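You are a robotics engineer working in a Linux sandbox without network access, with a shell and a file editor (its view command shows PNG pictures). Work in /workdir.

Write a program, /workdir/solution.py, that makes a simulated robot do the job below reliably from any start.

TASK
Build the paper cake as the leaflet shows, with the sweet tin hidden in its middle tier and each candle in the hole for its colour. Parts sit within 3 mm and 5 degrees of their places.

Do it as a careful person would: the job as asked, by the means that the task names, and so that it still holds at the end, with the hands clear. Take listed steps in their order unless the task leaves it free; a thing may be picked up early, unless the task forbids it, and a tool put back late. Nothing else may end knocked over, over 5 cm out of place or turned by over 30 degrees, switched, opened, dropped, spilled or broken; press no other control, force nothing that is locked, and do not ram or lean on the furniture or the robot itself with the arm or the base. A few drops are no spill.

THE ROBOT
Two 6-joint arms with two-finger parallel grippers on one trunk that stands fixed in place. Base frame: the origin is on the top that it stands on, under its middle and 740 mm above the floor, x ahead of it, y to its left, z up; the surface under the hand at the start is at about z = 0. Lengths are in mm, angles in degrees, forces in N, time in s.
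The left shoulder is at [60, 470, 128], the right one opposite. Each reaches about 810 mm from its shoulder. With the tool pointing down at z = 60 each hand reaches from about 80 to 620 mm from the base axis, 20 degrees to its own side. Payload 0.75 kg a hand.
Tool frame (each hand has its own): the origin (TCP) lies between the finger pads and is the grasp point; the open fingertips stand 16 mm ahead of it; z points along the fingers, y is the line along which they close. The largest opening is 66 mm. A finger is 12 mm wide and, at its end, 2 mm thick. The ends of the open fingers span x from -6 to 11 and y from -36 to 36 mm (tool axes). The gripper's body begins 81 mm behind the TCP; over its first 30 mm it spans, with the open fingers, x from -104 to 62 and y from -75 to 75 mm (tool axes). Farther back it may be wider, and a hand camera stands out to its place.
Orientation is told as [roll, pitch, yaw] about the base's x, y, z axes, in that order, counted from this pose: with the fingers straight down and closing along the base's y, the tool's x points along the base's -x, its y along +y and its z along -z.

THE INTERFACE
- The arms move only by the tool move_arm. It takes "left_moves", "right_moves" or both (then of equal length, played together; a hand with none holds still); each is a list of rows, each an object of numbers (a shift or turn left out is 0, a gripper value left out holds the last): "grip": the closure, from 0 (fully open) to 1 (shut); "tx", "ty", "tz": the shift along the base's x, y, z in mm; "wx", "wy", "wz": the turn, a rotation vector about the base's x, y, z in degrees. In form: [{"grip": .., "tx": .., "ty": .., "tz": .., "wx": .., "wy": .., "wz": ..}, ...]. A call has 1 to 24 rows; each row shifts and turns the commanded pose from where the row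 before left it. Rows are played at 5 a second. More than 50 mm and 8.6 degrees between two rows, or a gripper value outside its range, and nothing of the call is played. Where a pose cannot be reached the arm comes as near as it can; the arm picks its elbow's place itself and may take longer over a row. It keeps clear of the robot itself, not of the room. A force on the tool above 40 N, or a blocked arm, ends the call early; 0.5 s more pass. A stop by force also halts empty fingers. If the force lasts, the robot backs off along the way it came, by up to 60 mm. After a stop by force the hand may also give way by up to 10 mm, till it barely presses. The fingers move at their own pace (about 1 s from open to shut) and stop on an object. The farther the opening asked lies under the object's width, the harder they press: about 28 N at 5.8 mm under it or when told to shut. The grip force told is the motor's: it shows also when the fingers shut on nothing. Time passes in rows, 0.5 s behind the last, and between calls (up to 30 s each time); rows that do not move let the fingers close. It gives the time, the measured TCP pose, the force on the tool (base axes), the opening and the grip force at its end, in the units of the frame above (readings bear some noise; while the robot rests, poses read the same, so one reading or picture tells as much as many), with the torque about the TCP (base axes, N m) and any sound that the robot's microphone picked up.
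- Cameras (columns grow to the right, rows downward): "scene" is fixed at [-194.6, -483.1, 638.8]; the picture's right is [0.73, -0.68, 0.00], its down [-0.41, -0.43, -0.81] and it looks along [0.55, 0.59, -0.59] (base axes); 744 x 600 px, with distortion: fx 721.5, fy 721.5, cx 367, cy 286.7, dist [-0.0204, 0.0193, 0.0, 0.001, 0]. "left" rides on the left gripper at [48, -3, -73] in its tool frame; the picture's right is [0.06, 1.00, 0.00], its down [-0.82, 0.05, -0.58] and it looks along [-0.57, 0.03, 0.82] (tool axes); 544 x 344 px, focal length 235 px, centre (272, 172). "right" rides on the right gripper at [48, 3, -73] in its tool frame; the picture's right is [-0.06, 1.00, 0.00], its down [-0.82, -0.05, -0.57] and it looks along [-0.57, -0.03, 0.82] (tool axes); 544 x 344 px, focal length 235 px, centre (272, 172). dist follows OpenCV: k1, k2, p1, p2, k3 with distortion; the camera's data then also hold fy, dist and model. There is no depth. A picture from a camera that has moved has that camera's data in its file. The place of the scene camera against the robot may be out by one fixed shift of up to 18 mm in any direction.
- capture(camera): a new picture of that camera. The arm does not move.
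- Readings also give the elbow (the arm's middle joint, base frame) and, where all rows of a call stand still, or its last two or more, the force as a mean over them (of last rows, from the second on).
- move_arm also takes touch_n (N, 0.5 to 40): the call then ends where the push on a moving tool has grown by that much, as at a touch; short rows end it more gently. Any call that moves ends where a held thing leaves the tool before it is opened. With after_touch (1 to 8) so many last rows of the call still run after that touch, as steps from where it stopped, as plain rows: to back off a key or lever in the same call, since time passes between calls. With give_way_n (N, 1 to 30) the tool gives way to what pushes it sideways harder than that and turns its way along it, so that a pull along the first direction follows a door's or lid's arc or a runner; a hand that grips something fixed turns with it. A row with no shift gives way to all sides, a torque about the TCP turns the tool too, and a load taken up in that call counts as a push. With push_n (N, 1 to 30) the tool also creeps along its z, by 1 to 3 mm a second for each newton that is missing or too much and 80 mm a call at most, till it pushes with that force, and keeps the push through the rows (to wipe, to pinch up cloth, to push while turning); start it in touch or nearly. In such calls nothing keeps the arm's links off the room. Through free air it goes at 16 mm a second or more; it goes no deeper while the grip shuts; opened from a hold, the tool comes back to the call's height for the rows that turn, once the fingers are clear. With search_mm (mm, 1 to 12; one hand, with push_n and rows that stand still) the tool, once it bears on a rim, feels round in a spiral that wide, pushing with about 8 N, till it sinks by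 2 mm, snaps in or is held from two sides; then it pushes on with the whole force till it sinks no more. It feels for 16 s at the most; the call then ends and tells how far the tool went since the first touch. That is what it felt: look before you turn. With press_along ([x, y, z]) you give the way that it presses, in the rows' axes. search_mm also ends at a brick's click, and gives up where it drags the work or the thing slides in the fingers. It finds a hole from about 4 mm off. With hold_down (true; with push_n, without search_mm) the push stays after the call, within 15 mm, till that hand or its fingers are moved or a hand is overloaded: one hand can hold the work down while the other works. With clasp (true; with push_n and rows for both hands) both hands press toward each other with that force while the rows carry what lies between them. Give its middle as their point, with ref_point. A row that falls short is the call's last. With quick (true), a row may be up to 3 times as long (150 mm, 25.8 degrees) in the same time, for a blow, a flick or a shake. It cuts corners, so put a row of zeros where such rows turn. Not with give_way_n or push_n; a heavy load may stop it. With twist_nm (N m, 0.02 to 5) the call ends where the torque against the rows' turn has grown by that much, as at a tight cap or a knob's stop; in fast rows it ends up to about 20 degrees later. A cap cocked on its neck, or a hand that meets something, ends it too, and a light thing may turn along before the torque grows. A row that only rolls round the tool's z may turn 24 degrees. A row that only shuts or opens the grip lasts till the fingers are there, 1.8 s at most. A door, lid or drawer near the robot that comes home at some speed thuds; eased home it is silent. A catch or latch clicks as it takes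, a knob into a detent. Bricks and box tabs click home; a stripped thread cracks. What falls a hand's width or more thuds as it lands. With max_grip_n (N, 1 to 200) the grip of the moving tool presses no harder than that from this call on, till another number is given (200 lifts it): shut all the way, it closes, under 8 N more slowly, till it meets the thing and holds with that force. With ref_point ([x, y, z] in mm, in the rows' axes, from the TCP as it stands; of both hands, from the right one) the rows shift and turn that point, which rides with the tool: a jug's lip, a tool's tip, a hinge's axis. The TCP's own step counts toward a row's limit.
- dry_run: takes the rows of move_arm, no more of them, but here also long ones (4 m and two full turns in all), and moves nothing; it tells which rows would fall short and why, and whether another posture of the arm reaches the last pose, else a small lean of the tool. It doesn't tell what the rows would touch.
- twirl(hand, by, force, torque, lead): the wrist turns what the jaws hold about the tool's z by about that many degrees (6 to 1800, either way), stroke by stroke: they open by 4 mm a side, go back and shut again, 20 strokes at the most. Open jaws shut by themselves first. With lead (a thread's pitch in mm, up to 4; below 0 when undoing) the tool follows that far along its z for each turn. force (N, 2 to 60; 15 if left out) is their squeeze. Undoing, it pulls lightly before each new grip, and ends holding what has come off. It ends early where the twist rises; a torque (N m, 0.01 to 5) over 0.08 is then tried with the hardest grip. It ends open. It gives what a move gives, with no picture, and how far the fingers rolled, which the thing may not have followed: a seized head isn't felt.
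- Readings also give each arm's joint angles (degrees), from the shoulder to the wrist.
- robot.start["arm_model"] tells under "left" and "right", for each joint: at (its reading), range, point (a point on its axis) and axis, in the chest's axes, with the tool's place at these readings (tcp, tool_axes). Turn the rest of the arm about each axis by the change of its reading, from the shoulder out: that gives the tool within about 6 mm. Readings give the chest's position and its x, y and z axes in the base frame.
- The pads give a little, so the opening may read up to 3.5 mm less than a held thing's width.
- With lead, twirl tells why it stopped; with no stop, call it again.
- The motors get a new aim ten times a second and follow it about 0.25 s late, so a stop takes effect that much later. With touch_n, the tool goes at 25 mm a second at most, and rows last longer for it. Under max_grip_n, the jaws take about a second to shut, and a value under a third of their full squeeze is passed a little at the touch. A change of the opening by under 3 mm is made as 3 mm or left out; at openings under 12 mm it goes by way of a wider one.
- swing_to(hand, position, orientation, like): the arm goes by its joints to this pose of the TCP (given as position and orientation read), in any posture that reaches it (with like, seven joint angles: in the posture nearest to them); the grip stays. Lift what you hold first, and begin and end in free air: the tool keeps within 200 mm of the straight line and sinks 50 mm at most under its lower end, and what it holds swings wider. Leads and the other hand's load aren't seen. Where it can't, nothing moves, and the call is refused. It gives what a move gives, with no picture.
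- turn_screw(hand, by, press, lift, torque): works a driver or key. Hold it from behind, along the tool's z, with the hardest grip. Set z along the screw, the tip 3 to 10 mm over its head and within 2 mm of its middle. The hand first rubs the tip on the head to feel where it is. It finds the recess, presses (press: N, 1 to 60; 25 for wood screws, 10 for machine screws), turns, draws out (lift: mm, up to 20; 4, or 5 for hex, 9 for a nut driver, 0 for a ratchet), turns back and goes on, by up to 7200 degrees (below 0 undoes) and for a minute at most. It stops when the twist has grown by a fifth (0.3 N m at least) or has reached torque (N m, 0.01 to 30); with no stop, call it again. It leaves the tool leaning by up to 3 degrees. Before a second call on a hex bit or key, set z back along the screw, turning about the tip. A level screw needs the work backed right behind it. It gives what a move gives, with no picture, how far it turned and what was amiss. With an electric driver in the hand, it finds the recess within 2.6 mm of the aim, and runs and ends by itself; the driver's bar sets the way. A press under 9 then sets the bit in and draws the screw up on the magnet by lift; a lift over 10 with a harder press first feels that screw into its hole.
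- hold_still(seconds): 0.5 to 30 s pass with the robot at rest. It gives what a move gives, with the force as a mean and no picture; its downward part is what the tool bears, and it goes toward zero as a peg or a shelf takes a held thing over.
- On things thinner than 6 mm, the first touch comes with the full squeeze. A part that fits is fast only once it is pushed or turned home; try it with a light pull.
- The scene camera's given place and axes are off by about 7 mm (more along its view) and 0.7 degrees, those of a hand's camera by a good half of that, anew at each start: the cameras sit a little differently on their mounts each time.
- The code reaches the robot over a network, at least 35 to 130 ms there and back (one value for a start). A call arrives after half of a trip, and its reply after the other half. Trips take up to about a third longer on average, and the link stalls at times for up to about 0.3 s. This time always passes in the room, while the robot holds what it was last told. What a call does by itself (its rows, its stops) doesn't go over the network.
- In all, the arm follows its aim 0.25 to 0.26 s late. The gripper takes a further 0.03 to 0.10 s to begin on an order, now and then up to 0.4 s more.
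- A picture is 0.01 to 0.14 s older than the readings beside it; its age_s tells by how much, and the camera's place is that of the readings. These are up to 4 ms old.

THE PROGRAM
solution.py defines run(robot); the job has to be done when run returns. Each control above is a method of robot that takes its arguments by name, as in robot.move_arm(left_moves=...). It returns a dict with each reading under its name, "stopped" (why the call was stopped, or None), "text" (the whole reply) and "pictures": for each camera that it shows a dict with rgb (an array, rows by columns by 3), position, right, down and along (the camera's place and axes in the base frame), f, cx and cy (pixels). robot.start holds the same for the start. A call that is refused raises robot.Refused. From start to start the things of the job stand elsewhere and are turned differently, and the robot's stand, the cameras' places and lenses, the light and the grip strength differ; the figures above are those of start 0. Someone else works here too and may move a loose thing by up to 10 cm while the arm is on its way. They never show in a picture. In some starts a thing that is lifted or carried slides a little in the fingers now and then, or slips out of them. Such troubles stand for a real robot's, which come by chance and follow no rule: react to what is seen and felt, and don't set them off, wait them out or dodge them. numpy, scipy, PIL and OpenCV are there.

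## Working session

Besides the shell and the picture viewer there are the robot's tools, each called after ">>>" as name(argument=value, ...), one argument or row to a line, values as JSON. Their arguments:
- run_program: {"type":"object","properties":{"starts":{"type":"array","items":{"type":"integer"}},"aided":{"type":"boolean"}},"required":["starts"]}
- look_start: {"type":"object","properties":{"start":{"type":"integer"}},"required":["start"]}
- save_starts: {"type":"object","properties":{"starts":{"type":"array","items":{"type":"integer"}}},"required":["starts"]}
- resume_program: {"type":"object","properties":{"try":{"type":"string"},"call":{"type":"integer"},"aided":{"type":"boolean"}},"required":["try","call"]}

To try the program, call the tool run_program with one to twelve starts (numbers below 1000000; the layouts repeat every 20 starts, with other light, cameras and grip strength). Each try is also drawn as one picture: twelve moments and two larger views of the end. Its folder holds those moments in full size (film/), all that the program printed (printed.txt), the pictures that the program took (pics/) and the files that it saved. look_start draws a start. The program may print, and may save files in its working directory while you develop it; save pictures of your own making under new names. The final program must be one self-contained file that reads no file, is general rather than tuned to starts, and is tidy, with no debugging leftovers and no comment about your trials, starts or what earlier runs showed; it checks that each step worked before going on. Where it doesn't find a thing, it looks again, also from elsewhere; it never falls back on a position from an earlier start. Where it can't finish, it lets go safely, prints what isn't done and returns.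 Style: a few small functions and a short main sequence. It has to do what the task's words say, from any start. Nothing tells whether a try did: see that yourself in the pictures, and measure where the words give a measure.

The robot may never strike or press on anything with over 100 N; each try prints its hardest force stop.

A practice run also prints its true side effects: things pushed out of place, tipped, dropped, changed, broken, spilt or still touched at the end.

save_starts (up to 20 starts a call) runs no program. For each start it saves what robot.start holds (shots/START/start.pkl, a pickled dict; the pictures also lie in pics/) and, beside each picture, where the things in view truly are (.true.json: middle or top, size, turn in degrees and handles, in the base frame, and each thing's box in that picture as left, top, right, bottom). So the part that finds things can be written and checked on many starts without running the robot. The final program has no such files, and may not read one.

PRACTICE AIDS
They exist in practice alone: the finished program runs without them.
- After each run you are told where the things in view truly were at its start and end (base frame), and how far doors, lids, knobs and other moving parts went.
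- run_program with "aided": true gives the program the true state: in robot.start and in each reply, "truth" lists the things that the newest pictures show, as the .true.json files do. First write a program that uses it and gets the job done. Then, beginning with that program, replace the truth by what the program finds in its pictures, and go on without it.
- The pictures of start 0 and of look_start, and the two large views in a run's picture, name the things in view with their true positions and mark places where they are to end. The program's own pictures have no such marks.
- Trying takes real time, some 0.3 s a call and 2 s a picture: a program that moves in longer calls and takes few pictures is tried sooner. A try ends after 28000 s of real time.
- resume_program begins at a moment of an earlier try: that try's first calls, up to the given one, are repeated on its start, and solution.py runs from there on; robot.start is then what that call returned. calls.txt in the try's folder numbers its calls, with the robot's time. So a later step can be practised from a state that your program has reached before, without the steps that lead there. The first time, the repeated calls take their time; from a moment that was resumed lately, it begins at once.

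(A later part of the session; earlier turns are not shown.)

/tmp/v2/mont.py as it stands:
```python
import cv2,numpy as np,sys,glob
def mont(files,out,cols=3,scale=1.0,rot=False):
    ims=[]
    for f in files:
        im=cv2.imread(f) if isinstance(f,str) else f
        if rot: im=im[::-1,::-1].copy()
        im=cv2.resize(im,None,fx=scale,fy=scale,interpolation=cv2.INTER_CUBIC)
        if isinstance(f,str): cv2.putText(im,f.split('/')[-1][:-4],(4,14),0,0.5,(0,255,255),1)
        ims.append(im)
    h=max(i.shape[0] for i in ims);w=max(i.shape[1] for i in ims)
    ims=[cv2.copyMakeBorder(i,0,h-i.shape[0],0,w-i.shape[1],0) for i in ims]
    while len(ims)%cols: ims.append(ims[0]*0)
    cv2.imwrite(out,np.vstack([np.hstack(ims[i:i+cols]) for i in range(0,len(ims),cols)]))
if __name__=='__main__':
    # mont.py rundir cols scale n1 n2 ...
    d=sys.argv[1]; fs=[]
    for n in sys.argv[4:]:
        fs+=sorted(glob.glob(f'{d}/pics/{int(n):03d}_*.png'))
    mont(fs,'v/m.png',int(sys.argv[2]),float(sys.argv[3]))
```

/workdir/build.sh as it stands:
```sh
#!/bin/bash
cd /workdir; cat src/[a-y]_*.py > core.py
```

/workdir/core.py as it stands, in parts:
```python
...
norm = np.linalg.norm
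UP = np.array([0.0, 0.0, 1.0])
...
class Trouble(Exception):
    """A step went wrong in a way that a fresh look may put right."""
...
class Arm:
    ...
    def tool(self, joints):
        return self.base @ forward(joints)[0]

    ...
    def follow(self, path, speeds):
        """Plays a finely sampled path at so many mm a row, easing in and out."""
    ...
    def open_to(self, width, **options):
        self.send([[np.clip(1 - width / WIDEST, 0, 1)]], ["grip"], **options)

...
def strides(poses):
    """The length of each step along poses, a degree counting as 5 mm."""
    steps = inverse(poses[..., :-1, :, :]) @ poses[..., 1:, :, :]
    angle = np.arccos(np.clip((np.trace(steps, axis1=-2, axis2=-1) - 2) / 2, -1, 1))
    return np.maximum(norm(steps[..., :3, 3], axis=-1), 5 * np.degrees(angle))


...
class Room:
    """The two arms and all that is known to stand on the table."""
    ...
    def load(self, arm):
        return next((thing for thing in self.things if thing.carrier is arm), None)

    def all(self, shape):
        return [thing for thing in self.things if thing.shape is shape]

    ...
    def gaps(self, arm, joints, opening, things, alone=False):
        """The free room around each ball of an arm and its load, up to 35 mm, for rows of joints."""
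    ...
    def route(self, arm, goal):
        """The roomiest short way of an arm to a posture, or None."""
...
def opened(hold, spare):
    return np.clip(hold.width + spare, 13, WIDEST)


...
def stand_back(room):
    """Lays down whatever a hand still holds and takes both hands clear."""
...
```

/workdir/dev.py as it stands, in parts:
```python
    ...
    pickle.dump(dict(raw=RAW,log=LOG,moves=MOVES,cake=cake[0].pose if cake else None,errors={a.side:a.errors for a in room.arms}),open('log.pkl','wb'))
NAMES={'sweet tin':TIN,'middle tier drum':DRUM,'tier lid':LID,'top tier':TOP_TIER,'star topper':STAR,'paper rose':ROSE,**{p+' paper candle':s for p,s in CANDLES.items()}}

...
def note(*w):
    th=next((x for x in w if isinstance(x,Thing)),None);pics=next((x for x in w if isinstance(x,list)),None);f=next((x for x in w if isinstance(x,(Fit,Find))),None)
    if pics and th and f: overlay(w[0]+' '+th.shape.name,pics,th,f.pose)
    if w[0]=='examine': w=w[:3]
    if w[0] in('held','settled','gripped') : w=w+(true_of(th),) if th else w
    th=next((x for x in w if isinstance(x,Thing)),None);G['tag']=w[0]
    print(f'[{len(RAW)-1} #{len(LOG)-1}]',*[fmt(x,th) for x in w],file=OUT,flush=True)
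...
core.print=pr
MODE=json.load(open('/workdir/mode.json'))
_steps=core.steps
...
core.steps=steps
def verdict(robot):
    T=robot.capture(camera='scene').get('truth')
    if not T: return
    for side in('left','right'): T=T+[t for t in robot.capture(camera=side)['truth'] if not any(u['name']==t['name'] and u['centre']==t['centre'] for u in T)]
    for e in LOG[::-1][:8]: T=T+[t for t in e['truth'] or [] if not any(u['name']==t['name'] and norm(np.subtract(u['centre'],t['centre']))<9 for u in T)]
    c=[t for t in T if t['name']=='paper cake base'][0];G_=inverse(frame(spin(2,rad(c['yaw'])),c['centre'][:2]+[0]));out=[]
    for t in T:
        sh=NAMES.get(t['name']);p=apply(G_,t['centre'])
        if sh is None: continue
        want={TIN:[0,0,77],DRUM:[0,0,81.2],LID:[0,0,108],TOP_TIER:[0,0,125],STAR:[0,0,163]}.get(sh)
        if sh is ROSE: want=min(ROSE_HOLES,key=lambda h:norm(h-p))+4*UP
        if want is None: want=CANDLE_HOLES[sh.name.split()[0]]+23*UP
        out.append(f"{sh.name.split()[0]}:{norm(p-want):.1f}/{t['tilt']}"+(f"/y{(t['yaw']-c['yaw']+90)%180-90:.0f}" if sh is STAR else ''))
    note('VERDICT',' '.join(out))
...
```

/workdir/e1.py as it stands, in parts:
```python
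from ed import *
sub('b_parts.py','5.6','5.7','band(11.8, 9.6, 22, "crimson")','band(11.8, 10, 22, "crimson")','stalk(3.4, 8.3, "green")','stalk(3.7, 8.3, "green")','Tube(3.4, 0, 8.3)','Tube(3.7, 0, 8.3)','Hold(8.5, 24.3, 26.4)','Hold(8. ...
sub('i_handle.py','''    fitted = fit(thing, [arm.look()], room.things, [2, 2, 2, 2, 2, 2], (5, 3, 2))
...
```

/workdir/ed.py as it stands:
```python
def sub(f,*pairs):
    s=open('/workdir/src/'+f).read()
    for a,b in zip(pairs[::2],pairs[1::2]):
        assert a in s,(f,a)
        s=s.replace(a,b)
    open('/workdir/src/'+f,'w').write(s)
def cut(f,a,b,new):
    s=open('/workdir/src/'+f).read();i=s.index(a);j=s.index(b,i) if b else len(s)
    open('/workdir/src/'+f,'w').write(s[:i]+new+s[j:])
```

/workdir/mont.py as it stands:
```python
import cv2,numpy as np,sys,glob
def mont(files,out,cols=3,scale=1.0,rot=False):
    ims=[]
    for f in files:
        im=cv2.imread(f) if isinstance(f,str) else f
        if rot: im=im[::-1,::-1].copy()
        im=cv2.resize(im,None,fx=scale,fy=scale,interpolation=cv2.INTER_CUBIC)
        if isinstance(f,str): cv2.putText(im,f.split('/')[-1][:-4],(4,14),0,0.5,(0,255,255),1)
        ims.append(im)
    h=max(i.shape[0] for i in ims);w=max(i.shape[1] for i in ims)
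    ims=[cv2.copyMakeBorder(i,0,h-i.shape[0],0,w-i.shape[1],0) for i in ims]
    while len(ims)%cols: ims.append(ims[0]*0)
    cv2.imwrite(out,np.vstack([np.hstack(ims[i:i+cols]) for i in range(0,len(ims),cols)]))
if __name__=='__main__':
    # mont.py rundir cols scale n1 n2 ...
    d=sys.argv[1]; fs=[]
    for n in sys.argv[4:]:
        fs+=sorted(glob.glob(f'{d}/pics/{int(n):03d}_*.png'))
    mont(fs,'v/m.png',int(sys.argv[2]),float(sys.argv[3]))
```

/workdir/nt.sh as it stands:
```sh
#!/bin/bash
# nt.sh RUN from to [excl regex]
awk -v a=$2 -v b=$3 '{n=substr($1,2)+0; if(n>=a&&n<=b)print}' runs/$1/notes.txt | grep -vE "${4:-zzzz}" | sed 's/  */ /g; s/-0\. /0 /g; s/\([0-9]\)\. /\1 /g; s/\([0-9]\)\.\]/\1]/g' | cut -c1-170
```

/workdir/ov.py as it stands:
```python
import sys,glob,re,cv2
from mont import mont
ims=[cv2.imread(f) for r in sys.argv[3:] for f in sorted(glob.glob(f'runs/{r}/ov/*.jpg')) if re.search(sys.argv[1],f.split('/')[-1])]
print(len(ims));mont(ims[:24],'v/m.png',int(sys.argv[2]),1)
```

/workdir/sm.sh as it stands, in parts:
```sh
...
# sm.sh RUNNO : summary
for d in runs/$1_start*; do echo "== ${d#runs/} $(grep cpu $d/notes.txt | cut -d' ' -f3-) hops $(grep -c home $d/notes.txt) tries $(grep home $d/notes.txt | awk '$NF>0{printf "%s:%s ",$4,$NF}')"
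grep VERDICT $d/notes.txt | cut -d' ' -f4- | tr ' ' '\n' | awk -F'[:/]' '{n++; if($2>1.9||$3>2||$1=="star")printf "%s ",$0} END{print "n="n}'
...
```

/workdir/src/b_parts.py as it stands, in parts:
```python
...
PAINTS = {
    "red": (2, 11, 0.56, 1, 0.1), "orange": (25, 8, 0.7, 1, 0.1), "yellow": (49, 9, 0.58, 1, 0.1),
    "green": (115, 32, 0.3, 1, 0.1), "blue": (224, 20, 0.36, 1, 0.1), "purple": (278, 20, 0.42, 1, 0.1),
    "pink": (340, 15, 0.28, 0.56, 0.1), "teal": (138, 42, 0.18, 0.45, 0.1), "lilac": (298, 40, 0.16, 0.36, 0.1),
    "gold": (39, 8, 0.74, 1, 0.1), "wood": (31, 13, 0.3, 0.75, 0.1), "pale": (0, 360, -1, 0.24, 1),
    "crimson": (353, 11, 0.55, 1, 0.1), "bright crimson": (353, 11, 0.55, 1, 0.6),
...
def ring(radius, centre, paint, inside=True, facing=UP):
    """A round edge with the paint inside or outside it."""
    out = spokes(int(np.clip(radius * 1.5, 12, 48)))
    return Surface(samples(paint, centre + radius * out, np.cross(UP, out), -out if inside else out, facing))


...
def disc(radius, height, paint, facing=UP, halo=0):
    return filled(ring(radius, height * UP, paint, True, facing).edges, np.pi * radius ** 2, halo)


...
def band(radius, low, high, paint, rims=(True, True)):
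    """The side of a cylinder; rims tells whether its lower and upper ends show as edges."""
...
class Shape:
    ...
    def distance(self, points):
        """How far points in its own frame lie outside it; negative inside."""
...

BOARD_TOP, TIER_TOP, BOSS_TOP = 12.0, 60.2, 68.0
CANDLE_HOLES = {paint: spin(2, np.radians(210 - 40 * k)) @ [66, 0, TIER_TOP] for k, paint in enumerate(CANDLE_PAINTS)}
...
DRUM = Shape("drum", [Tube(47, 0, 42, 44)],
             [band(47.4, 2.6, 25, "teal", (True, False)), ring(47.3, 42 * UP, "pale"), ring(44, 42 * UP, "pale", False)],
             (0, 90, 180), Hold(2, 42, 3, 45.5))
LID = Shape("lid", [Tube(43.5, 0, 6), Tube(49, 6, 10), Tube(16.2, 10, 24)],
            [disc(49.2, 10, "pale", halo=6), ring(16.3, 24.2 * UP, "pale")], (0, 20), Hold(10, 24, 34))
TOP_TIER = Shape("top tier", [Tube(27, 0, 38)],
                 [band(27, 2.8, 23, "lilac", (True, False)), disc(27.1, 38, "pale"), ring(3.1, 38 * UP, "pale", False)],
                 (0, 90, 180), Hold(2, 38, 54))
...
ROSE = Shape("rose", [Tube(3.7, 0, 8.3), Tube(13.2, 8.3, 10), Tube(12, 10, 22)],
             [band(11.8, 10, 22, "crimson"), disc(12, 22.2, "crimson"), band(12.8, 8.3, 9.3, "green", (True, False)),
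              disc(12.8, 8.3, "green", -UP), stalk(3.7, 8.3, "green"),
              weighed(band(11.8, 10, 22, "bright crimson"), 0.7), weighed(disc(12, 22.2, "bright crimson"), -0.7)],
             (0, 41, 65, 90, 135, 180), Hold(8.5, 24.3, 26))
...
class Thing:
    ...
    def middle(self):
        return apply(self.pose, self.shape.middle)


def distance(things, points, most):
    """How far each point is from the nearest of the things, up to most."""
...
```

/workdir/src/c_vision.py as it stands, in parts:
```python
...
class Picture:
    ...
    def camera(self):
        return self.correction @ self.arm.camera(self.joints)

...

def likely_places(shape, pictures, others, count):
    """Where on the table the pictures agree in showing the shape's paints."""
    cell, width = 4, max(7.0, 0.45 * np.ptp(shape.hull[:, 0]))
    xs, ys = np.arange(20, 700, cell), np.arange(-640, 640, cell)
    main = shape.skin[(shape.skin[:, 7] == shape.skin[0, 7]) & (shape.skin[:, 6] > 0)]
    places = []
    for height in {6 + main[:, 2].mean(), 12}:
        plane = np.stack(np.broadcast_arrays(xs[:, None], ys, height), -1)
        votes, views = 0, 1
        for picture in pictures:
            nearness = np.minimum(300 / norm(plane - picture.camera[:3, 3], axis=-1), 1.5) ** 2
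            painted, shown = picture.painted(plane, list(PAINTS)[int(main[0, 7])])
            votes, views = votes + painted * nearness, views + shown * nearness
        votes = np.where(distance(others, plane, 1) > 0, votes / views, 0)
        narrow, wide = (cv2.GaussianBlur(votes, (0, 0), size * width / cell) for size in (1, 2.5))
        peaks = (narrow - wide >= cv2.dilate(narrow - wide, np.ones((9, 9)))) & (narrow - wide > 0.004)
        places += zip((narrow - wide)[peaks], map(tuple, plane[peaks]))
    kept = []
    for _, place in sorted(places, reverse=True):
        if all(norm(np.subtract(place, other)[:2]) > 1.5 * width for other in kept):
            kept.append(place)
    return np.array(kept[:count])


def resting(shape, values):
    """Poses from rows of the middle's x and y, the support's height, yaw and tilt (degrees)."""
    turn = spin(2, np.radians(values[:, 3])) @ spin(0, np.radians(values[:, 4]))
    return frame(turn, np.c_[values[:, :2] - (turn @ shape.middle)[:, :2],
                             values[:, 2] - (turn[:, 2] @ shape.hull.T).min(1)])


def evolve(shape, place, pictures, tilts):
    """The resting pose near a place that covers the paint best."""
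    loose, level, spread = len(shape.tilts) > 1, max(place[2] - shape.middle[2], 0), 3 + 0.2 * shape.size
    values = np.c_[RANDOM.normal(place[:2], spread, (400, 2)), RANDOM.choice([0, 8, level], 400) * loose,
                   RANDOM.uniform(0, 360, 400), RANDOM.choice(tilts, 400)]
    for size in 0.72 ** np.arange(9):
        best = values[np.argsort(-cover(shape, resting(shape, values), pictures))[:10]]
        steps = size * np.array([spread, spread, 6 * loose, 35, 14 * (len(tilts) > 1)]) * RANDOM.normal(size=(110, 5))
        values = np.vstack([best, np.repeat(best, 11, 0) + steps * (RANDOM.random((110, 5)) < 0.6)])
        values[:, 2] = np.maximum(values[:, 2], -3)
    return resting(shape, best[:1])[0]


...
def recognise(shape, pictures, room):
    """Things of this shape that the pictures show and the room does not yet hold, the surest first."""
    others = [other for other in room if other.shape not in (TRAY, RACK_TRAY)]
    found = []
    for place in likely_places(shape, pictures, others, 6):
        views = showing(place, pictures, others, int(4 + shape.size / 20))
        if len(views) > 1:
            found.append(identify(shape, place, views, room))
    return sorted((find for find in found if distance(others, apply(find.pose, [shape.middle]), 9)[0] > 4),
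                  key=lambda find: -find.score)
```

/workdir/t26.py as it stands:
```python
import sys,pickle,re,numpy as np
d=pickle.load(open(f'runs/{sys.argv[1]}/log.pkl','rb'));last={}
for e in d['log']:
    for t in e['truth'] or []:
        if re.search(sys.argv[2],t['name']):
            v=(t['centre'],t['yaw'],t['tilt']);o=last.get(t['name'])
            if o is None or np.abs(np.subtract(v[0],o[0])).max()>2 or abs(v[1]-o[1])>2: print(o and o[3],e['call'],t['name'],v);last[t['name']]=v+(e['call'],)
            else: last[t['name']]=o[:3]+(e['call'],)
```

View /workdir/v/m.png

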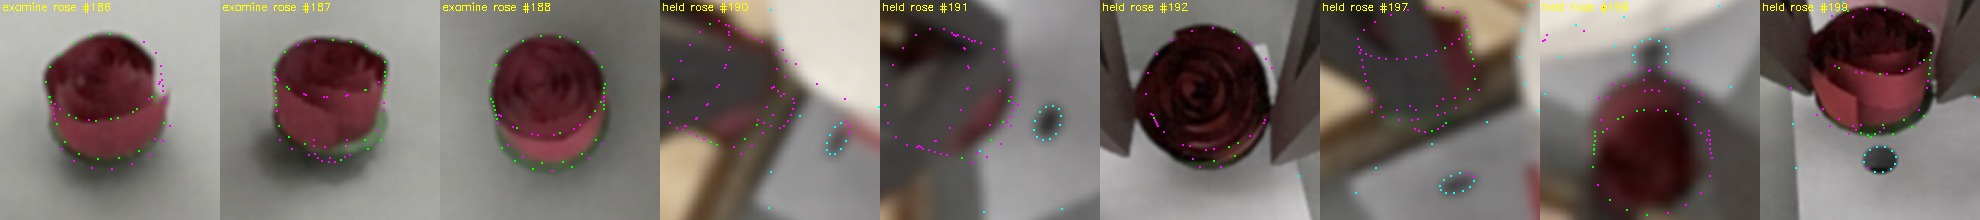

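```bash
cd /workdir && python3 - <<'E'
from ed import *
sub('c_vision.py','"""Where on the table the pictures agree in showing the shape\'s paints."""','"""Where on the table, or on what stands there, the pictures agree in showing the shape\'s paints."""',
'for height in {6 + main[:, 2].mean(), 12}:','for height in {6 + main[:, 2].mean(), 12, *([TIER_TOP + 8, LID_TOP + 8] if raised else [])}:',
'def likely_places(shape, pictures, others, count):','def likely_places(shape, pictures, others, count, raised):',
'votes = np.where(distance(others, plane, 1) > 0, votes / views, 0)','votes = np.where((distance(others, plane, 1) > 0) & (distance(others, plane - 10 * UP, 9) < 9 * (height < TIER_TOP) + 5), votes / views, 0)')
s=open('src/c_vision.py').read()
i=s.index('def likely_places');j=s.index('def resting')
new='''def likely_places(shape, pictures, others, count):
    """Where on the table or on the cake the pictures agree in showing the shape's paints."""
    cell, width = 4, max(7.0, 0.45 * np.ptp(shape.hull[:, 0]))
    xs, ys = np.arange(20, 700, cell), np.arange(-640, 640, cell)
    main = shape.skin[(shape.skin[:, 7] == shape.skin[0, 7]) & (shape.skin[:, 6] > 0)]
    places = []
    for support, height in ((0, 6 + main[:, 2].mean()), (0, 12), (TIER_TOP, 10), (LID_TOP, 10)):
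        plane = np.stack(np.broadcast_arrays(xs[:, None], ys, support + height), -1)
        borne = distance(others, plane - height * UP, 9) < 5 if support else True
        votes, views = 0, 1
        for picture in pictures:
            nearness = np.minimum(300 / norm(plane - picture.camera[:3, 3], axis=-1), 1.5) ** 2
            painted, shown = picture.painted(plane, list(PAINTS)[int(main[0, 7])])
            votes, views = votes + painted * nearness, views + shown * nearness
        votes = np.where(borne & (distance(others, plane, 1) > 0), votes / views, 0)
        narrow, wide = (cv2.GaussianBlur(votes, (0, 0), size * width / cell) for size in (1, 2.5))
        peaks = (narrow - wide >= cv2.dilate(narrow - wide, np.ones((9, 9)))) & (narrow - wide > 0.004)
        places += zip((narrow - wide)[peaks], map(tuple, plane[peaks]))
    kept = []
    for _, place in sorted(places, reverse=True):
        if all(norm(np.subtract(place, other) * [1, 1, 0.3]) > 1.5 * width for other in kept):
            kept.append(place)
    return np.array(kept[:count])


'''
open('src/c_vision.py','w').write(s[:i]+new+s[j:])
sub('b_parts.py','BOARD_TOP, TIER_TOP, BOSS_TOP = 12.0, 60.2, 68.0','BOARD_TOP, TIER_TOP, BOSS_TOP, LID_TOP = 12.0, 60.2, 68.0, 106.0')
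sub('c_vision.py','''    loose, level, spread = len(shape.tilts) > 1, max(place[2] - shape.middle[2], 0), 3 + 0.2 * shape.size
''','''    loose, spread = len(shape.tilts) > 1, 3 + 0.2 * shape.size
    supports = np.maximum([0, 8, place[2] - shape.middle[2], place[2] - 9], 0)
''','RANDOM.choice([0, 8, level], 400)','RANDOM.choice(supports, 400)','likely_places(shape, pictures, others, 6)','likely_places(shape, pictures, others, 8)')
s=open('dev.py').read()
s=s.replace('def verdict(robot):','''START=os.getcwd().split('start')[-1]
DROPS={k:list(v) for k,v in MODE.get('drop',{}).get(START,{}).items()}
_travel=Room.travel
def travel(s,arm,*goals):
    th=s.load(arm)
    if th is not None and DROPS.get(th.shape.name) and G['tag']=='gripped':
        f=DROPS[th.shape.name].pop(0)
        if f is not None:
            path=s.route(arm,goals[0])
            if f>0 and path is not None:
                gone=np.r_[0,np.cumsum(strides(arm.tool(path)))];path=path[gone<=f*gone[-1]];arm.follow(path,np.clip(0.9*s.gaps(arm,path,arm.opening,s.things).min(1),5,29))
            note('DROP',th,th.middle);arm.open_to(opened(th.shape.hold,8));s.arms[0].robot.hold_still(seconds=1);arm.open_to(0);raise Trouble('dropped on purpose')
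    return _travel(s,arm,*goals)
Room.travel=travel
if DROPS:
    _bring=core.bring
    def bring(room,thing,seat):
        try: _bring(room,thing,seat)
        except Trouble as e:
            note('TROUBLE GAVE UP',str(e));stand_back(room)
            if thing.shape in(DRUM,LID,TOP_TIER): raise
            if thing.shape is ROSE: room.things.remove(thing)
    core.bring=bring
def verdict(robot):''')
open('dev.py','w').write(s)
import json
json.dump({"drop":{
 "16":{"sweet tin":[0],"drum":[0],"lid":[0],"top tier":[0],"red candle":[0],"green candle":[0.5],"rose":[0,None,0.6]},
 "17":{"sweet tin":[0.6],"drum":[0.5],"lid":[0.5],"top tier":[0.5],"orange candle":[0.3],"blue candle":[1],"rose":[None,1]},
 "18":{"sweet tin":[1],"top tier":[1],"yellow candle":[0],"purple candle":[0.8],"pink candle":[0.15],"rose":[0.3,None,0.8]},
 "19":{"drum":[1],"lid":[1],"red candle":[1],"blue candle":[0],"pink candle":[0.6],"rose":[None,None,0]}}},open('mode.json','w'))
E
./build.sh; python3 -c "import core"
```

```text
(no output)
```

>>> run_program(
  starts=[16,17,18,19],
  aided=true,
)

```text
start 16: the program ran to its end; ended at 4338 s after 1821 calls; force stops 0; side effects: none; picture: runs/027_start16/film.png
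truly, at the start (base frame, mm): paper cake base middle [342.0, 10.0, 34.0], turned -98.0 degrees; middle tier drum middle [382.0, 210.0, 29.0], turned -93.0 degrees; sweet tin middle [349.0, 339.0, 17.0], turned -28.0 degrees; tier lid middle [248.0, 218.0, 20.0], turned -93.0 degrees; top tier middle [256.0, 335.0, 27.0], turned -93.0 degrees; star topper middle [409.0, -364.0, 45.0], turned -93.0 degrees; red paper candle middle [415.0, -256.0, 46.0], turned -93.0 degrees; orange paper candle middle [327.0, -305.0, 46.0], turned -93.0 degrees; yellow paper candle middle [333.0, -197.0, 46.0], turned -93.0 degrees; green paper candle middle [412.0, -310.0, 46.0], turned -93.0 degrees; blue paper candle middle [324.0, -359.0, 46.0], turned -93.0 degrees; purple paper candle middle [418.0, -202.0, 46.0], turned -93.0 degrees; pink paper candle middle [330.0, -251.0, 46.0], turned -93.0 degrees; paper rose middle [148.0, -141.0, 12.0], turned 39.0 degrees; paper rose middle [131.0, -195.0, 12.0], turned 163.0 degrees; paper rose middle [152.0, -247.0, 12.0], turned 132.0 degrees
truly, at the end (base frame, mm): paper cake base middle [341.0, 13.0, 34.0], turned -97.0 degrees; middle tier drum middle [341.0, 14.0, 81.0], turned 18.0 degrees; tier lid middle [341.0, 14.0, 107.0], turned -95.0 degrees; top tier middle [341.0, 14.0, 124.0], turned 93.0 degrees; star topper middle [341.0, 14.0, 163.0], turned -97.0 degrees; red paper candle middle [174.0, -114.0, 6.0], turned -172.0 degrees; orange paper candle middle [361.0, 76.0, 83.0], turned -38.0 degrees; yellow paper candle middle [397.0, 49.0, 83.0], turned -170.0 degrees; green paper candle middle [434.0, -102.0, 6.0], turned 152.0 degrees; purple paper candle middle [344.0, -52.0, 83.0], turned 97.0 degrees; pink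 paper candle middle [301.0, -39.0, 83.0], turned -164.0 degrees; paper rose middle [252.0, -56.0, 17.0], turned -115.0 degrees; paper rose middle [431.0, 82.0, 17.0], turned 175.0 degrees; paper rose middle [272.0, 102.0, 17.0], turned 83.0 degrees; candle tray middle [327.0, -280.0, 11.0], turned -93.0 degrees; tier tray middle [317.0, 266.0, 8.0], turned -93.0 degrees
dropped on purpose
dropped on purpose
dropped on purpose
the top tier had moved
dropped on purpose
dropped on purpose
no way to bring the red candle to its place
no way to bring the red candle to its place
no way to bring the red candle to its place
no way to bring the red candle to its place
no way to bring the red candle to its place
no way to bring the red candle to its place
no way to bring the red candle to its place
no way to bring the red candle to its place
dropped on purpose
the green candle is not where it was
no way to bring the green candle to its place
no way to bring the green candle to its place
no way to bring the green candle to its place
no way to bring the green candle to its place
no way to bring the green candle to its place
no way to bring the green candle to its place
no way to bring the green candle to its place
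dropped on purpose
dropped on purpose
the rose had moved
no way to bring the red candle to its place
no way to bring the red candle to its place
no way to bring the red candle to its place
no way to bring the red candle to its place
no way to bring the red candle to its place
no way to bring the red candle to its place
no way to bring the red candle to its place
no way to bring the red candle to its place
no way to bring the red candle to its place
no way to bring the green candle to its place
no way to bring the green candle to its place
no way to bring the green candle to its place
no way to bring the green candle to its place
no way to bring the green candle to its place
no way to bring the green candle to its place
no way to bring the green candle to its place
no way to bring the green candle to its place
no way to bring the green candle to its place

start 17: the program ran to its end; ended at 4496 s after 2113 calls; force stops 0; side effects: none; picture: runs/027_start17/film.png
truly, at the start (base frame, mm): paper cake base middle [368.0, -13.0, 34.0], turned -89.0 degrees; middle tier drum middle [427.0, 196.0, 29.0], turned -95.0 degrees; sweet tin middle [426.0, 337.0, 17.0], turned -51.0 degrees; tier lid middle [293.0, 207.0, 20.0], turned -95.0 degrees; top tier middle [323.0, 301.0, 27.0], turned 101.0 degrees; star topper middle [450.0, -346.0, 45.0], turned -90.0 degrees; red paper candle middle [450.0, -238.0, 46.0], turned -90.0 degrees; orange paper candle middle [365.0, -292.0, 46.0], turned -90.0 degrees; yellow paper candle middle [365.0, -184.0, 46.0], turned -90.0 degrees; green paper candle middle [450.0, -292.0, 46.0], turned -90.0 degrees; blue paper candle middle [365.0, -346.0, 46.0], turned -90.0 degrees; purple paper candle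 middle [450.0, -184.0, 46.0], turned -90.0 degrees; pink paper candle middle [365.0, -238.0, 46.0], turned -90.0 degrees; paper rose middle [196.0, -199.0, 12.0], turned 62.0 degrees; paper rose middle [202.0, -122.0, 12.0], turned -87.0 degrees; paper rose middle [253.0, -251.0, 20.0], turned -111.0 degrees
truly, at the end (base frame, mm): paper cake base middle [373.0, -13.0, 34.0], turned -90.0 degrees; middle tier drum middle [374.0, -13.0, 81.0], turned 144.0 degrees; tier lid middle [374.0, -14.0, 107.0], turned 92.0 degrees; top tier middle [182.0, 62.0, 19.0], turned 91.0 degrees; star topper middle [450.0, -346.0, 45.0], turned -90.0 degrees; red paper candle middle [450.0, -238.0, 46.0], turned -90.0 degrees; orange paper candle middle [365.0, -292.0, 46.0], turned -90.0 degrees; yellow paper candle middle [365.0, -184.0, 46.0], turned -90.0 degrees; green paper candle middle [450.0, -292.0, 46.0], turned -90.0 degrees; blue paper candle middle [365.0, -346.0, 46.0], turned -90.0 degrees; purple paper candle middle [450.0, -184.0, 46.0], turned -90.0 degrees; pink paper candle middle [365.0, -238.0, 46.0], turned -90.0 degrees; paper rose middle [196.0, -199.0, 12.0], turned 62.0 degrees; paper rose middle [202.0, -122.0, 12.0], turned -87.0 degrees; paper rose middle [253.0, -251.0, 20.0], turned -111.0 degrees; paper rose middle [280.0, -346.0, 23.0], turned -90.0 degrees
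dropped on purpose
the sweet tin has turned in the hand
dropped on purpose
the drum had moved
dropped on purpose
dropped on purpose
the top tier had moved
the top tier does not go in
the top tier does not go in
the top tier does not go in
cannot see how the top tier lies in the hand
the top tier does not go in
the top tier does not go in
the top tier does not go in
Not done, as the top tier could not be put in its place. Still to be placed: top tier, star, red candle, orange candle, yellow candle, green candle, blue candle, purple candle, pink candle, rose, rose, rose, rose

start 18: the program crashed; ended at 4243 s after 1841 calls; force stops 0; side effects: none; picture: runs/027_start18/film.png
truly, at the start (base frame, mm): paper cake base middle [339.0, 29.0, 34.0], turned -179.0 degrees; middle tier drum middle [433.0, 253.0, 29.0], turned -90.0 degrees; sweet tin middle [395.0, 347.0, 17.0], turned -83.0 degrees; tier lid middle [299.0, 253.0, 20.0], turned -90.0 degrees; top tier middle [300.0, 370.0, 27.0], turned -90.0 degrees; star topper middle [455.0, -302.0, 45.0], turned -87.0 degrees; red paper candle middle [449.0, -194.0, 46.0], turned -87.0 degrees; orange paper candle middle [367.0, -253.0, 46.0], turned -87.0 degrees; yellow paper candle middle [361.0, -145.0, 46.0], turned -87.0 degrees; green paper candle middle [452.0, -248.0, 46.0], turned -87.0 degrees; blue paper candle middle [370.0, -307.0, 46.0], turned -87.0 degrees; purple paper candle middle [446.0, -140.0, 46.0], turned -87.0 degrees; pink paper candle middle [364.0, -199.0, 46.0], turned -87.0 degrees; paper rose middle [181.0, -198.0, 12.0], turned -13.0 degrees; paper rose middle [249.0, -170.0, 20.0], turned -175.0 degrees; paper rose middle [282.0, -257.0, 23.0], turned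 -87.0 degrees
truly, at the end (base frame, mm): paper cake base middle [331.0, 21.0, 34.0], turned -179.0 degrees; middle tier drum middle [330.0, 21.0, 81.0], turned 161.0 degrees; tier lid middle [331.0, 21.0, 107.0], turned -161.0 degrees; top tier middle [331.0, 20.0, 124.0], turned -139.0 degrees; star topper middle [330.0, 21.0, 163.0], turned 180.0 degrees; red paper candle middle [387.0, 54.0, 83.0], turned 75.0 degrees; orange paper candle middle [396.0, 10.0, 83.0], turned 20.0 degrees; yellow paper candle middle [374.0, -29.0, 83.0], turned 39.0 degrees; green paper candle middle [331.0, -45.0, 83.0], turned 16.0 degrees; blue paper candle middle [289.0, -30.0, 83.0], turned -104.0 degrees; purple paper candle middle [266.0, 9.0, 83.0], turned -54.0 degrees; pink paper candle middle [273.0, 53.0, 83.0], turned -101.0 degrees; paper rose middle [251.0, -59.0, 17.0], turned -161.0 degrees; paper rose middle [412.0, -58.0, 17.0], turned -59.0 degrees; paper rose middle [179.0, -145.0, 14.0], turned 125.0 degrees; paper rose middle [250.0, 101.0, 17.0], turned 18.0 degrees
dropped on purpose
the sweet tin had moved
dropped on purpose
the top tier had moved
dropped on purpose
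the yellow candle does not go in
no way to bring the yellow candle to its place
no way to bring the yellow candle to its place
no way to bring the yellow candle to its place
no way to bring the yellow candle to its place
no way to bring the yellow candle to its place
no way to bring the yellow candle to its place
dropped on purpose
dropped on purpose
dropped on purpose
no way to bring the rose to its place
no way to bring the rose to its place
no way to bring the rose to its place
no way to bring the rose to its place
no way to bring the rose to its place
no way to bring the rose to its place
no way to bring the rose to its place
no way to bring the rose to its place
dropped on purpose
the rose had moved
the right arm fell short
no free way for the left arm
no free way for the left arm
no free way for the left arm
no free way for the left arm
no free way for the left arm
no free way for the left arm
no free way for the left arm
no free way for the left arm
Traceback (most recent call last):
  File "/workdir/dev.py", line 102, in bring
    try: _bring(room,thing,seat)
         ~~~~~~^^^^^^^^^^^^^^^^^
  File "/workdir/core.py", line 1395, in bring
    raise Trouble(f"the {thing.shape.name} could not be put in its place")
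core.Trouble: the rose could not be put in its place

During handling of the above exception, another exception occurred:

Traceback (most recent call last):
  File "/workdir/dev.py", line 123, in run
    try: core.run(robot)
         ~~~~~~~~^^^^^^^
  File "/workdir/core.py", line 1460, in run
    look_over(room, build(room))
    ~~~~~~~~~^^^^^^^^^^^^^^^^^^^
  File "/workdir/core.py", line 1444, in look_over
    bring(room, thing, seat)
    ~~~~~^^^^^^^^^^^^^^^^^^^
  File "/workdir/dev.py", line 106, in bring
    if thing.shape is ROSE: room.things.remove(thing)
                            ~~~~~~~~~~~~~~~~~~^^^^^^^
ValueError: list.remove(x): x not in list

start 19: the program ran to its end; ended at 3823 s after 1596 calls; force stops 0; side effects: none; picture: runs/027_start19/film.png
truly, at the start (base frame, mm): paper cake base middle [309.0, -59.0, 34.0], turned 168.0 degrees; middle tier drum middle [423.0, 154.0, 29.0], turned -96.0 degrees; sweet tin middle [426.0, 246.0, 17.0], turned -166.0 degrees; tier lid middle [290.0, 168.0, 20.0], turned -96.0 degrees; top tier middle [304.0, 284.0, 27.0], turned -96.0 degrees; star topper middle [450.0, -396.0, 45.0], turned -90.0 degrees; red paper candle middle [450.0, -288.0, 46.0], turned -90.0 degrees; orange paper candle middle [365.0, -342.0, 46.0], turned -90.0 degrees; yellow paper candle middle [365.0, -234.0, 46.0], turned -90.0 degrees; green paper candle middle [450.0, -342.0, 46.0], turned -90.0 degrees; blue paper candle middle [365.0, -396.0, 46.0], turned -90.0 degrees; purple paper candle middle [450.0, -234.0, 46.0], turned -90.0 degrees; pink paper candle middle [365.0, -288.0, 46.0], turned -90.0 degrees; paper rose middle [211.0, -274.0, 12.0], turned 30.0 degrees; paper rose middle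 [280.0, -288.0, 23.0], turned -90.0 degrees; paper rose middle [339.0, -222.0, 20.0], turned -48.0 degrees
truly, at the end (base frame, mm): paper cake base middle [311.0, -61.0, 34.0], turned 167.0 degrees; middle tier drum middle [311.0, -61.0, 81.0], turned -31.0 degrees; tier lid middle [311.0, -61.0, 107.0], turned -161.0 degrees; top tier middle [311.0, -61.0, 124.0], turned 37.0 degrees; star topper middle [311.0, -62.0, 163.0], turned -14.0 degrees; red paper candle middle [374.0, -42.0, 83.0], turned 72.0 degrees; orange paper candle middle [372.0, -87.0, 83.0], turned 75.0 degrees; yellow paper candle middle [341.0, -119.0, 83.0], turned 70.0 degrees; green paper candle middle [297.0, -125.0, 83.0], turned -132.0 degrees; blue paper candle middle [259.0, -101.0, 83.0], turned -6.0 degrees; purple paper candle middle [246.0, -58.0, 83.0], turned -21.0 degrees; pink paper candle middle [130.0, -59.0, 6.0], turned 5.0 degrees; paper rose middle [216.0, -121.0, 17.0], turned -90.0 degrees; paper rose middle [251.0, 35.0, 17.0], turned 116.0 degrees; paper rose middle [408.0, -1.0, 17.0], turned 22.0 degrees; candle tray middle [362.0, -318.0, 11.0], turned -90.0 degrees
dropped on purpose
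dropped on purpose
the lid had moved
dropped on purpose
dropped on purpose
dropped on purpose
no way to bring the pink candle to its place
the hand has no room to set the pink candle down
no way to bring the pink candle to its place
no way to bring the pink candle to its place
no way to bring the pink candle to its place
no way to bring the pink candle to its place
no way to bring the pink candle to its place
no way to bring the pink candle to its place
dropped on purpose
the rose had moved
no way to bring the pink candle to its place
no way to bring the pink candle to its place
no way to bring the pink candle to its place
no way to bring the pink candle to its place
no way to bring the pink candle to its place
no way to bring the pink candle to its place
no way to bring the pink candle to its place
no way to bring the pink candle to its place
no way to bring the pink candle to its place
```

```bash
cd /workdir; for s in 16 17 18 19; do echo == $s; grep -E "DROP|examine|GAVE" runs/027_start$s/notes.txt | awk '/DROP/{c=3} c>0{print;c--}' | sed 's/ #[0-9]*//; s/moved.*//; s/  */ /g; s/examine [a-z ]* c/c/' | tr '\n' ' ' | sed 's/\(\[[0-9]*\] DROP\)/\n\1/g' | cut -c1-190; echo; done
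```

```text
== 16

[156] DROP sweet tin [338.6 346.1 63.4] [171] c0.62 s0.67 t2.9 mid[339.2 346.9 17.2]  [210] c0.54 s0.74 t0.4 mid[336.9 15.4 75. ]  
[229] DROP drum [373.8 218.9 73.3] [244] c0.20 s0.84 t0.2 mid[376.4 218.7 29.3]  [300] c0.30 s0.78 t5.0 mid[331.1 16.7 85.2]  
[401] DROP lid [239.6 223.4 65. ] [416] c2.30 s0.70 t0.2 mid[238.6 223.2 19.8]  [458] c1.53 s0.74 t0.3 mid[335. 18.7 107. ]  
[524] DROP top tier [259.4 243.4 71.6] [537] c1.01 s0.61 t0.2 mid[258.4 243.6 26.9]  [583] c0.77 s0.74 t0.1 mid[335.1 18.4 123.9]  
[655] DROP red candle [413.5 -250.4 90.5] [689] c0.61 s0.66 t90.6 mid[168.2 -96.2 5.9]  [696] c0.73 s0.72 t91.0 mid[167.7 -96.9 5.2]  
[922] DROP green candle [456.3 -153.1 122.4] [938] c0.32 s0.46 t33.7 mid[ 428.1 -112.5 27.9]  [951] c0.74 s0.52 t89.1 mid[428.5 -95.6 6.8]  
[1182] DROP rose [248.1 -431.3 58.9] [1198] c0.72 s0.48 t177.4 mid[ 245.7 -438. 13.5]  [1238] c0.72 s0.45 t90.4 mid[159.3 24.7 13.2]  
[1252] DROP rose [222.7 59.4 102.2] [1266] c-0.42 s0.00 t43.3 mid[222. 59.8 102.2]  [1284] c0.70 s0.50 t174.6 mid[192.7 4.4 13.3]  

== 17

[149] DROP sweet tin [459.8 115.4 115.3] [163] c0.48 s0.36 t160.7 mid[466.2 120.2 16.3]  [214] c0.66 s0.54 t87.6 mid[193.9 7.2 21.9]  
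[380] DROP drum [432.9 76.4 134.9] [394] c0.51 s0.14 t140.0 mid[437.2 88.6 38.7]  [413] c0.46 s0.87 t41.2 mid[438.3 94.1 47.1]  
[478] DROP lid [353.2 101.2 140.2] [492] c1.96 s0.88 t3.5 mid[354. 113.3 25.5]  [540] c1.78 s0.89 t0.2 mid[374.4 -13.9 107.1]  
[562] DROP top tier [338.5 371.3 264.8] [577] c0.18 s0.03 t1.1 mid[311.4 424.9 15.5]  [594] c0.52 s0.66 t0.3 mid[368. 464.6 19.8]  

== 18

[141] DROP sweet tin [344.2 30.7 126.4] [155] c-0.27 s0.05 t10.2 mid[340.6 23.2 122.1]  [205] c0.56 s0.84 t0.5 mid[344.6 30.9 75.9]  
[369] DROP top tier [344.3 29.8 173. ] [383] c0.32 s0.22 t19.6 mid[308.3 23. 52.5]  [432] c0.75 s0.84 t17.7 mid[347.7 32.4 131.2]  
[706] DROP yellow candle [364.6 -144.8 90.2] [721] c0.76 s0.76 t73.1 mid[ 385.3 -136.7 25.3]  [954] c0.72 s0.73 t91.0 mid[157.8 -0.6 6.5]  
[1176] DROP purple candle [261. -20.3 186.4] [1192] c0.10 s0.59 t0.4 mid[260.9 -20.9 61.1]  [1283] c0.61 s0.71 t0.3 mid[268.7 5.2 98. ]  
[1358] DROP pink candle [372.8 -174.2 143.9] [1373] c0.53 s0.86 t0.5 mid[ 373.1 -171.2 60.3]  [1416] c0.63 s0.81 t0.1 mid[276.4 55.4 83.1]  
[1439] DROP rose [274. -150.9 94. ] [1454] c0.72 s0.55 t87.5 mid[ 264.2 -138.8 22.2]  [1461] c0.71 s0.53 t88.3 mid[ 264.3 -139.1 22.1]  
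[1573] DROP rose [233.6 112. 129.1] [1588] c0.52 s0.58 t40.1 mid[237.7 104. 21.6]  [1636] c0.50 s0.43 t4.0 mid[253.5 101.4 15.3]  

== 19

[198] DROP drum [304.4 -57.6 131. ] [237] c0.34 s0.82 t0.1 mid[305.9 -56.8 81.4]  [245] c2.75 s0.95 t0.1 mid[286.1 170.7 20.1]  
[257] DROP lid [306.8 -55.1 157.9] [271] c1.78 s0.25 t48.5 mid[293.3 -80.7 58.3]  [365] c1.52 s0.83 t0.2 mid[305.3 -57.2 107.3]  
[496] DROP red candle [369.3 -37.4 133.7] [511] c0.12 s0.62 t16.7 mid[368.2 -35.9 72.5]  [521] c0.46 s0.69 t1.2 mid[368.2 -37.3 82.9]  
[731] DROP blue candle [360.5 -393.6 90.9] [746] c0.39 s0.65 t0.3 mid[ 361.3 -393.2 45.4]  [790] c0.56 s0.68 t0.6 mid[254.5 -98.2 82.8]  
[865] DROP pink candle [325.9 -356.7 243.6] [880] c0.18 s1.00 t98.2 mid[ 353. -355.3 15.7]  [888] c0.81 s0.61 t113.8 mid[ 335.8 -358.2 23.1]  
[1071] DROP rose [147.5 197.1 61.4] [1087] c0.68 s0.53 t34.8 mid[143.3 182.9 9.5]  [1130] c0.70 s0.49 t1.9 mid[245.2 37.8 14.7]  
```

```bash
cd /workdir && X="miss|lower|down|settled|cake|in place|confirm"; ./nt.sh 027_start17 560 800 "$X" | cut -c1-110 | head -14; python3 t26.py 027_start17 "top tier" | cut -c1-400;  ./nt.sh 027_start18 1630 1760 "$X" | cut -c1-110 | head -20; python3 ov.py '^(0594|06[01].)' 6 027_start17
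```

```text
[562 #121] DROP top tier [338.5 371.3 264.8]
[565 #121] TROUBLE dropped on purpose
[577 #124] examine top tier c0.18 s0.03 t1.1 mid[311.4 424.9 15.5] moved[ -28.2 54.2 -249.6]
[587 #128] TROUBLE the top tier had moved
[594 #131] examine top tier c0.52 s0.66 t0.3 mid[368 464.6 19.8] moved[-0.4 -0.1 0.3]
[594 #131] plan top tier left lean14 z24 to[374 -14 105] t0 [ 2.4 1 -9999 0.1 0.1 0.1]
[603 #132] gripped top tier 52.3 [0 -0.4 -0.3 -0.5 0.4 1.5] 
[613 #135] held top tier s0.29 n65 d[ 0 -0.4 0 0.5 0.2 -0.9] tip[-0.39 0.45 0.81] #133:[-0.5 0 -1.4] #134:[ 0.
[654 #138] held top tier s0.34 n78 d[-0.6 0.7 0.1 0.4 0.3 -0.9] tip[-0.44 0.94 0.73] #136:[0.3 0.1 0.6] #137:[
[692 #141] held top tier s0.29 n65 d[ 0 -0.4 0 -0.5 -0.2 -0.3] tip[ 0.39 -0.42 0.4 ] #139:[-0.6 0.5 1 ] #140:[
[730 #144] held top tier s0.28 n64 d[-0.5 1.1 0.1 1.3 0.3 2.2] tip[-0.78 1.02 -2.49] #142:[0.4 0.9 0.7] #143:[
[771 #147] held top tier s0.32 n73 d[-0.1 1.5 0 0.6 0.5 -0.5] tip[-0.92 1.13 0.29] #145:[-0.6 1.2 0.6] #146:[-
None 5 top tier ([323.0, 301.0, 27.0], 101.0, 0)
553 570 top tier ([358.0, 467.0, 19.0], 34.0, 180)
597 609 top tier ([366.0, -11.0, 155.0], 121.0, 180)
613 650 top tier ([368.0, -11.0, 158.0], 121.0, 179)
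692 726 top tier ([367.0, -12.0, 154.0], 119.0, 178)
771 814 top tier ([140.0, -33.0, 19.0], -19.0, 180)
832 843 top tier ([369.0, -13.0, 154.0], -39.0, 179)
847 884 top tier ([370.0, -13.0, 157.0], -39.0, 179)
888 924 top tier ([367.0, -12.0, 157.0], -38.0, 179)
999 1002 top tier ([368.0, -9.0, 156.0], -38.0, 179)
1003 1046 top tier ([176.0, -38.0, 19.0], -54.0, 180)
1056 1069 top tier ([369.0, -9.0, 156.0], 159.0, 180)
1116 1149 top tier ([369.0, -13.0, 159.0], 155.0, 179)
1154 1180 top tier ([368.0, -9.0, 158.0], 155.0, 180)
1224 1265 top tier ([186.0, 53.0, 19.0], -11.0, 180)
1285 1298 top tier ([370.0, -10.0, 154.0], 134.0, 180)
1341 1377 top tier ([368.0, -11.0, 158.0], 135.0, 180)
1382 1391 top tier ([191.0, 21.0, 19.0], -1.0, 180)
1432 1445 top tier ([368.0, -11.0, 152.0], -122.0, 179)
1448 1487 top tier ([369.0, -10.0, 158.0], -126.0, 180)
1527 1531 top tier ([372.0, -11.0, 157.0], -126.0, 179)
1576 1613 top tier ([368.0, -10.0, 158.0], -131.0, 178)
1617 1662 top tier ([185.0, 62.0, 19.0], -29.0, 180)
1681 1695 top tier ([372.0, -9.0, 153.0], 158.0, 180)
1698 1731 top tier ([371.0, -8.0, 158.0], 159.0, 179)
1771 1774 top tier ([372.0, -11.0, 157.0], 159.0, 179)
1852 1890 top tier ([144.0, 27.0, 19.0], -5.0, 180)
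1898 1911 top tier ([373.0, -9.0, 152.0], 154.0, 180)
1915 1952 top tier ([371.0, -10.0, 157.0], 153.0, 179)
1993 1996 top tier ([374.0, -10.0, 158.0], 153.0, 180)
[1636 #322] examine rose c0.50 s0.43 t4.0 mid[253.5 101.4 15.3] moved[ 0.6 0.9 -1.7]
[1645 #325] examine rose c0.70 s0.57 t33.1 mid[ 257.4 -178.8 17.8] moved[ 2.9 -9.9 -0.4]
[1645 #325] plan rose right lean-14 z31 to[416 -56 4] t0 [ 5.9 1 -9999 1.8 0.2 2 ]
[1656 #326] gripped rose 25.2 [-0.1 -0.3 -0.1 0 0.3 1.3] 
[1667 #329] held rose s0.27 n41 d[-0.1 -5.4 0 -0.7 -0.5 0.5] tip[ 0.59 -3.61 -0.77] #327:[-0.3 1.3 -1.2] #328:
[1677 #329] home rose [0.3 -0.7 -1.1] 1.9 attempt 0
[1689 #332] examine rose c0.72 s0.51 t3.1 mid[415.7 -56.4 15.3] moved[-0.3 0.4 1.5]
[1697 #335] examine rose c-0.36 s0.00 t1.3 mid[ 186.2 -198.9 9.6] moved[0 0 0]
[1708 #339] TROUBLE the rose had moved
[1716 #342] examine rose c0.75 s0.52 t91.4 mid[ 200.9 -138.1 13.8] moved[-0.8 0.4 0.8]
[1716 #342] plan rose right lean49 z26 to[256 -60 4] t0 [ 4 1 -9999 0.6 0.5 0.9]
[1726 #343] gripped rose 25.2 [-0.1 0 0 0 -0.9 0.2] 
[1737 #346] held rose s0.46 n72 d[ 0 -0.8 -0.1 1.4 0.3 1.2] tip[-0.29 0.35 -1.7 ] #344:[-1.2 -0.3 -0.6] #345:[
[1748 #346] home rose [-0.7 1.7 0.4] 0.7 attempt 0
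6
```

View /workdir/v/m.png

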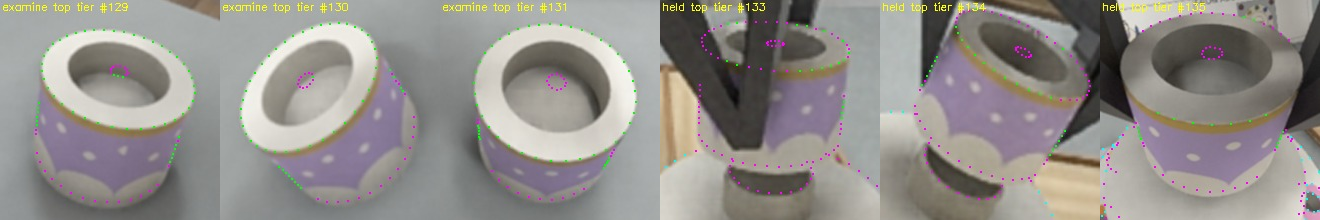

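```bash
cd /workdir && python3 - <<'E'
from ed import *
sub('b_parts.py','''             [band(47.4, 2.6, 25, "teal", (True, False)), ring(47.3, 42 * UP, "pale"), ring(44, 42 * UP, "pale", False)],''',
'''             [band(47.4, 2.6, 25, "teal", (True, False)), ring(47.3, 42 * UP, "pale"), ring(44, 42 * UP, "pale", False),
              ring(44, 0 * UP, "pale", False, -UP)],''',
'''disc(27.1, 38, "pale"), ring(3.1, 38 * UP, "pale", False)],''','''disc(27.1, 38, "pale"), ring(3.1, 38 * UP, "pale", False),
                  disc(27.1, 0, "pale", -UP), ring(16.9, 0 * UP, "pale", False, -UP)],''')
E
./build.sh; X="miss|lower|down|settled|cake|in place|confirm"; ./nt.sh 027_start18 1748 1841 "$X" | cut -c1-110 | uniq -f2 | head -14; grep -n "" runs/027_start18/calls.txt | sed -n '1752,1768p' | cut -c1-150
```

```text
[1748 #346] home rose [-0.7 1.7 0.4] 0.7 attempt 0
[1761 #349] examine rose c0.70 s0.57 t2.8 mid[255 -58.1 15.2] moved[ 0.1 -0.9 -0.1]
[1782 #357] over star s0.53 n134 d[ 0.3 0.3 -1.5 0.8 0.2 -0.6] tip[ 0.6 0.39 -0.6 ]
[1782 #357] over red candle s0.58 n86 d[-0.4 0.1 0 -1.2 -0.2 -1.2] tip[-1.24 -0.45 -1.19]
[1782 #357] over orange candle s0.51 n61 d[-0.3 0 0 -0.2 0.7 -1.4] tip[-0.18 0.47 -1.4 ]
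[1782 #357] over yellow candle s0.71 n97 d[ 0.2 -0.2 0 -0.3 0.1 -0.6] tip[-0.23 0.24 -0.64]
[1782 #357] over green candle s0.69 n139 d[ 0.2 -0.5 0 -0.1 -0.3 -0.6] tip[ 0.22 -0.11 -0.59]
[1782 #357] over blue candle s0.74 n170 d[ 0.5 0.4 0 -0.4 -0.1 -0.9] tip[-0.63 0.21 -0.93]
[1782 #357] over purple candle s0.56 n107 d[ 0.4 -0.5 0 0 0 -0.8] tip[ 0.35 0.24 -0.81]
[1782 #357] over pink candle s0.77 n176 d[ 0 -0.1 0 -0.1 -0.2 -0.6] tip[-0.06 -0.12 -0.64]
[1782 #357] over rose s0.43 n89 d[ 0.2 -1.8 0 0.4 0.2 -0.3] tip[0.4 0.22 0.06]
[1791 #360] examine rose c0.72 s0.46 t90.0 mid[ 264.6 -138.6 21.8] moved[ 0.5 0.5 -0.6]
[1791 #360] plan rose right lean91 z22 to[133 -84 13] t90 [10.7 24 1 0.7 0.4 1.5]
[1803 #361] gripped rose 25.2 [0.3 -0.1 0.3 -0.7 -0.8 -0.7] 
1752:1752 4021.3 s move_arm
1753:1753 4024.5 s move_arm
1754:1754 4026.3 s move_arm
1755:1755 4026.4 s capture
1756:1756 4030.4 s move_arm
1757:1757 4034.4 s move_arm
1758:1758 4034.5 s capture
1759:1759 4039.9 s move_arm
1760:1760 4045.1 s move_arm
1761:1761 4045.1 s capture
1762:1762 4048.3 s move_arm
1763:1763 4048.4 s capture
1764:1764 4052.7 s move_arm
1765:1765 4056.9 s move_arm
1766:1766 4057.0 s capture
1767:1767 4060.0 s move_arm
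1768:1768 4060.1 s capture
```

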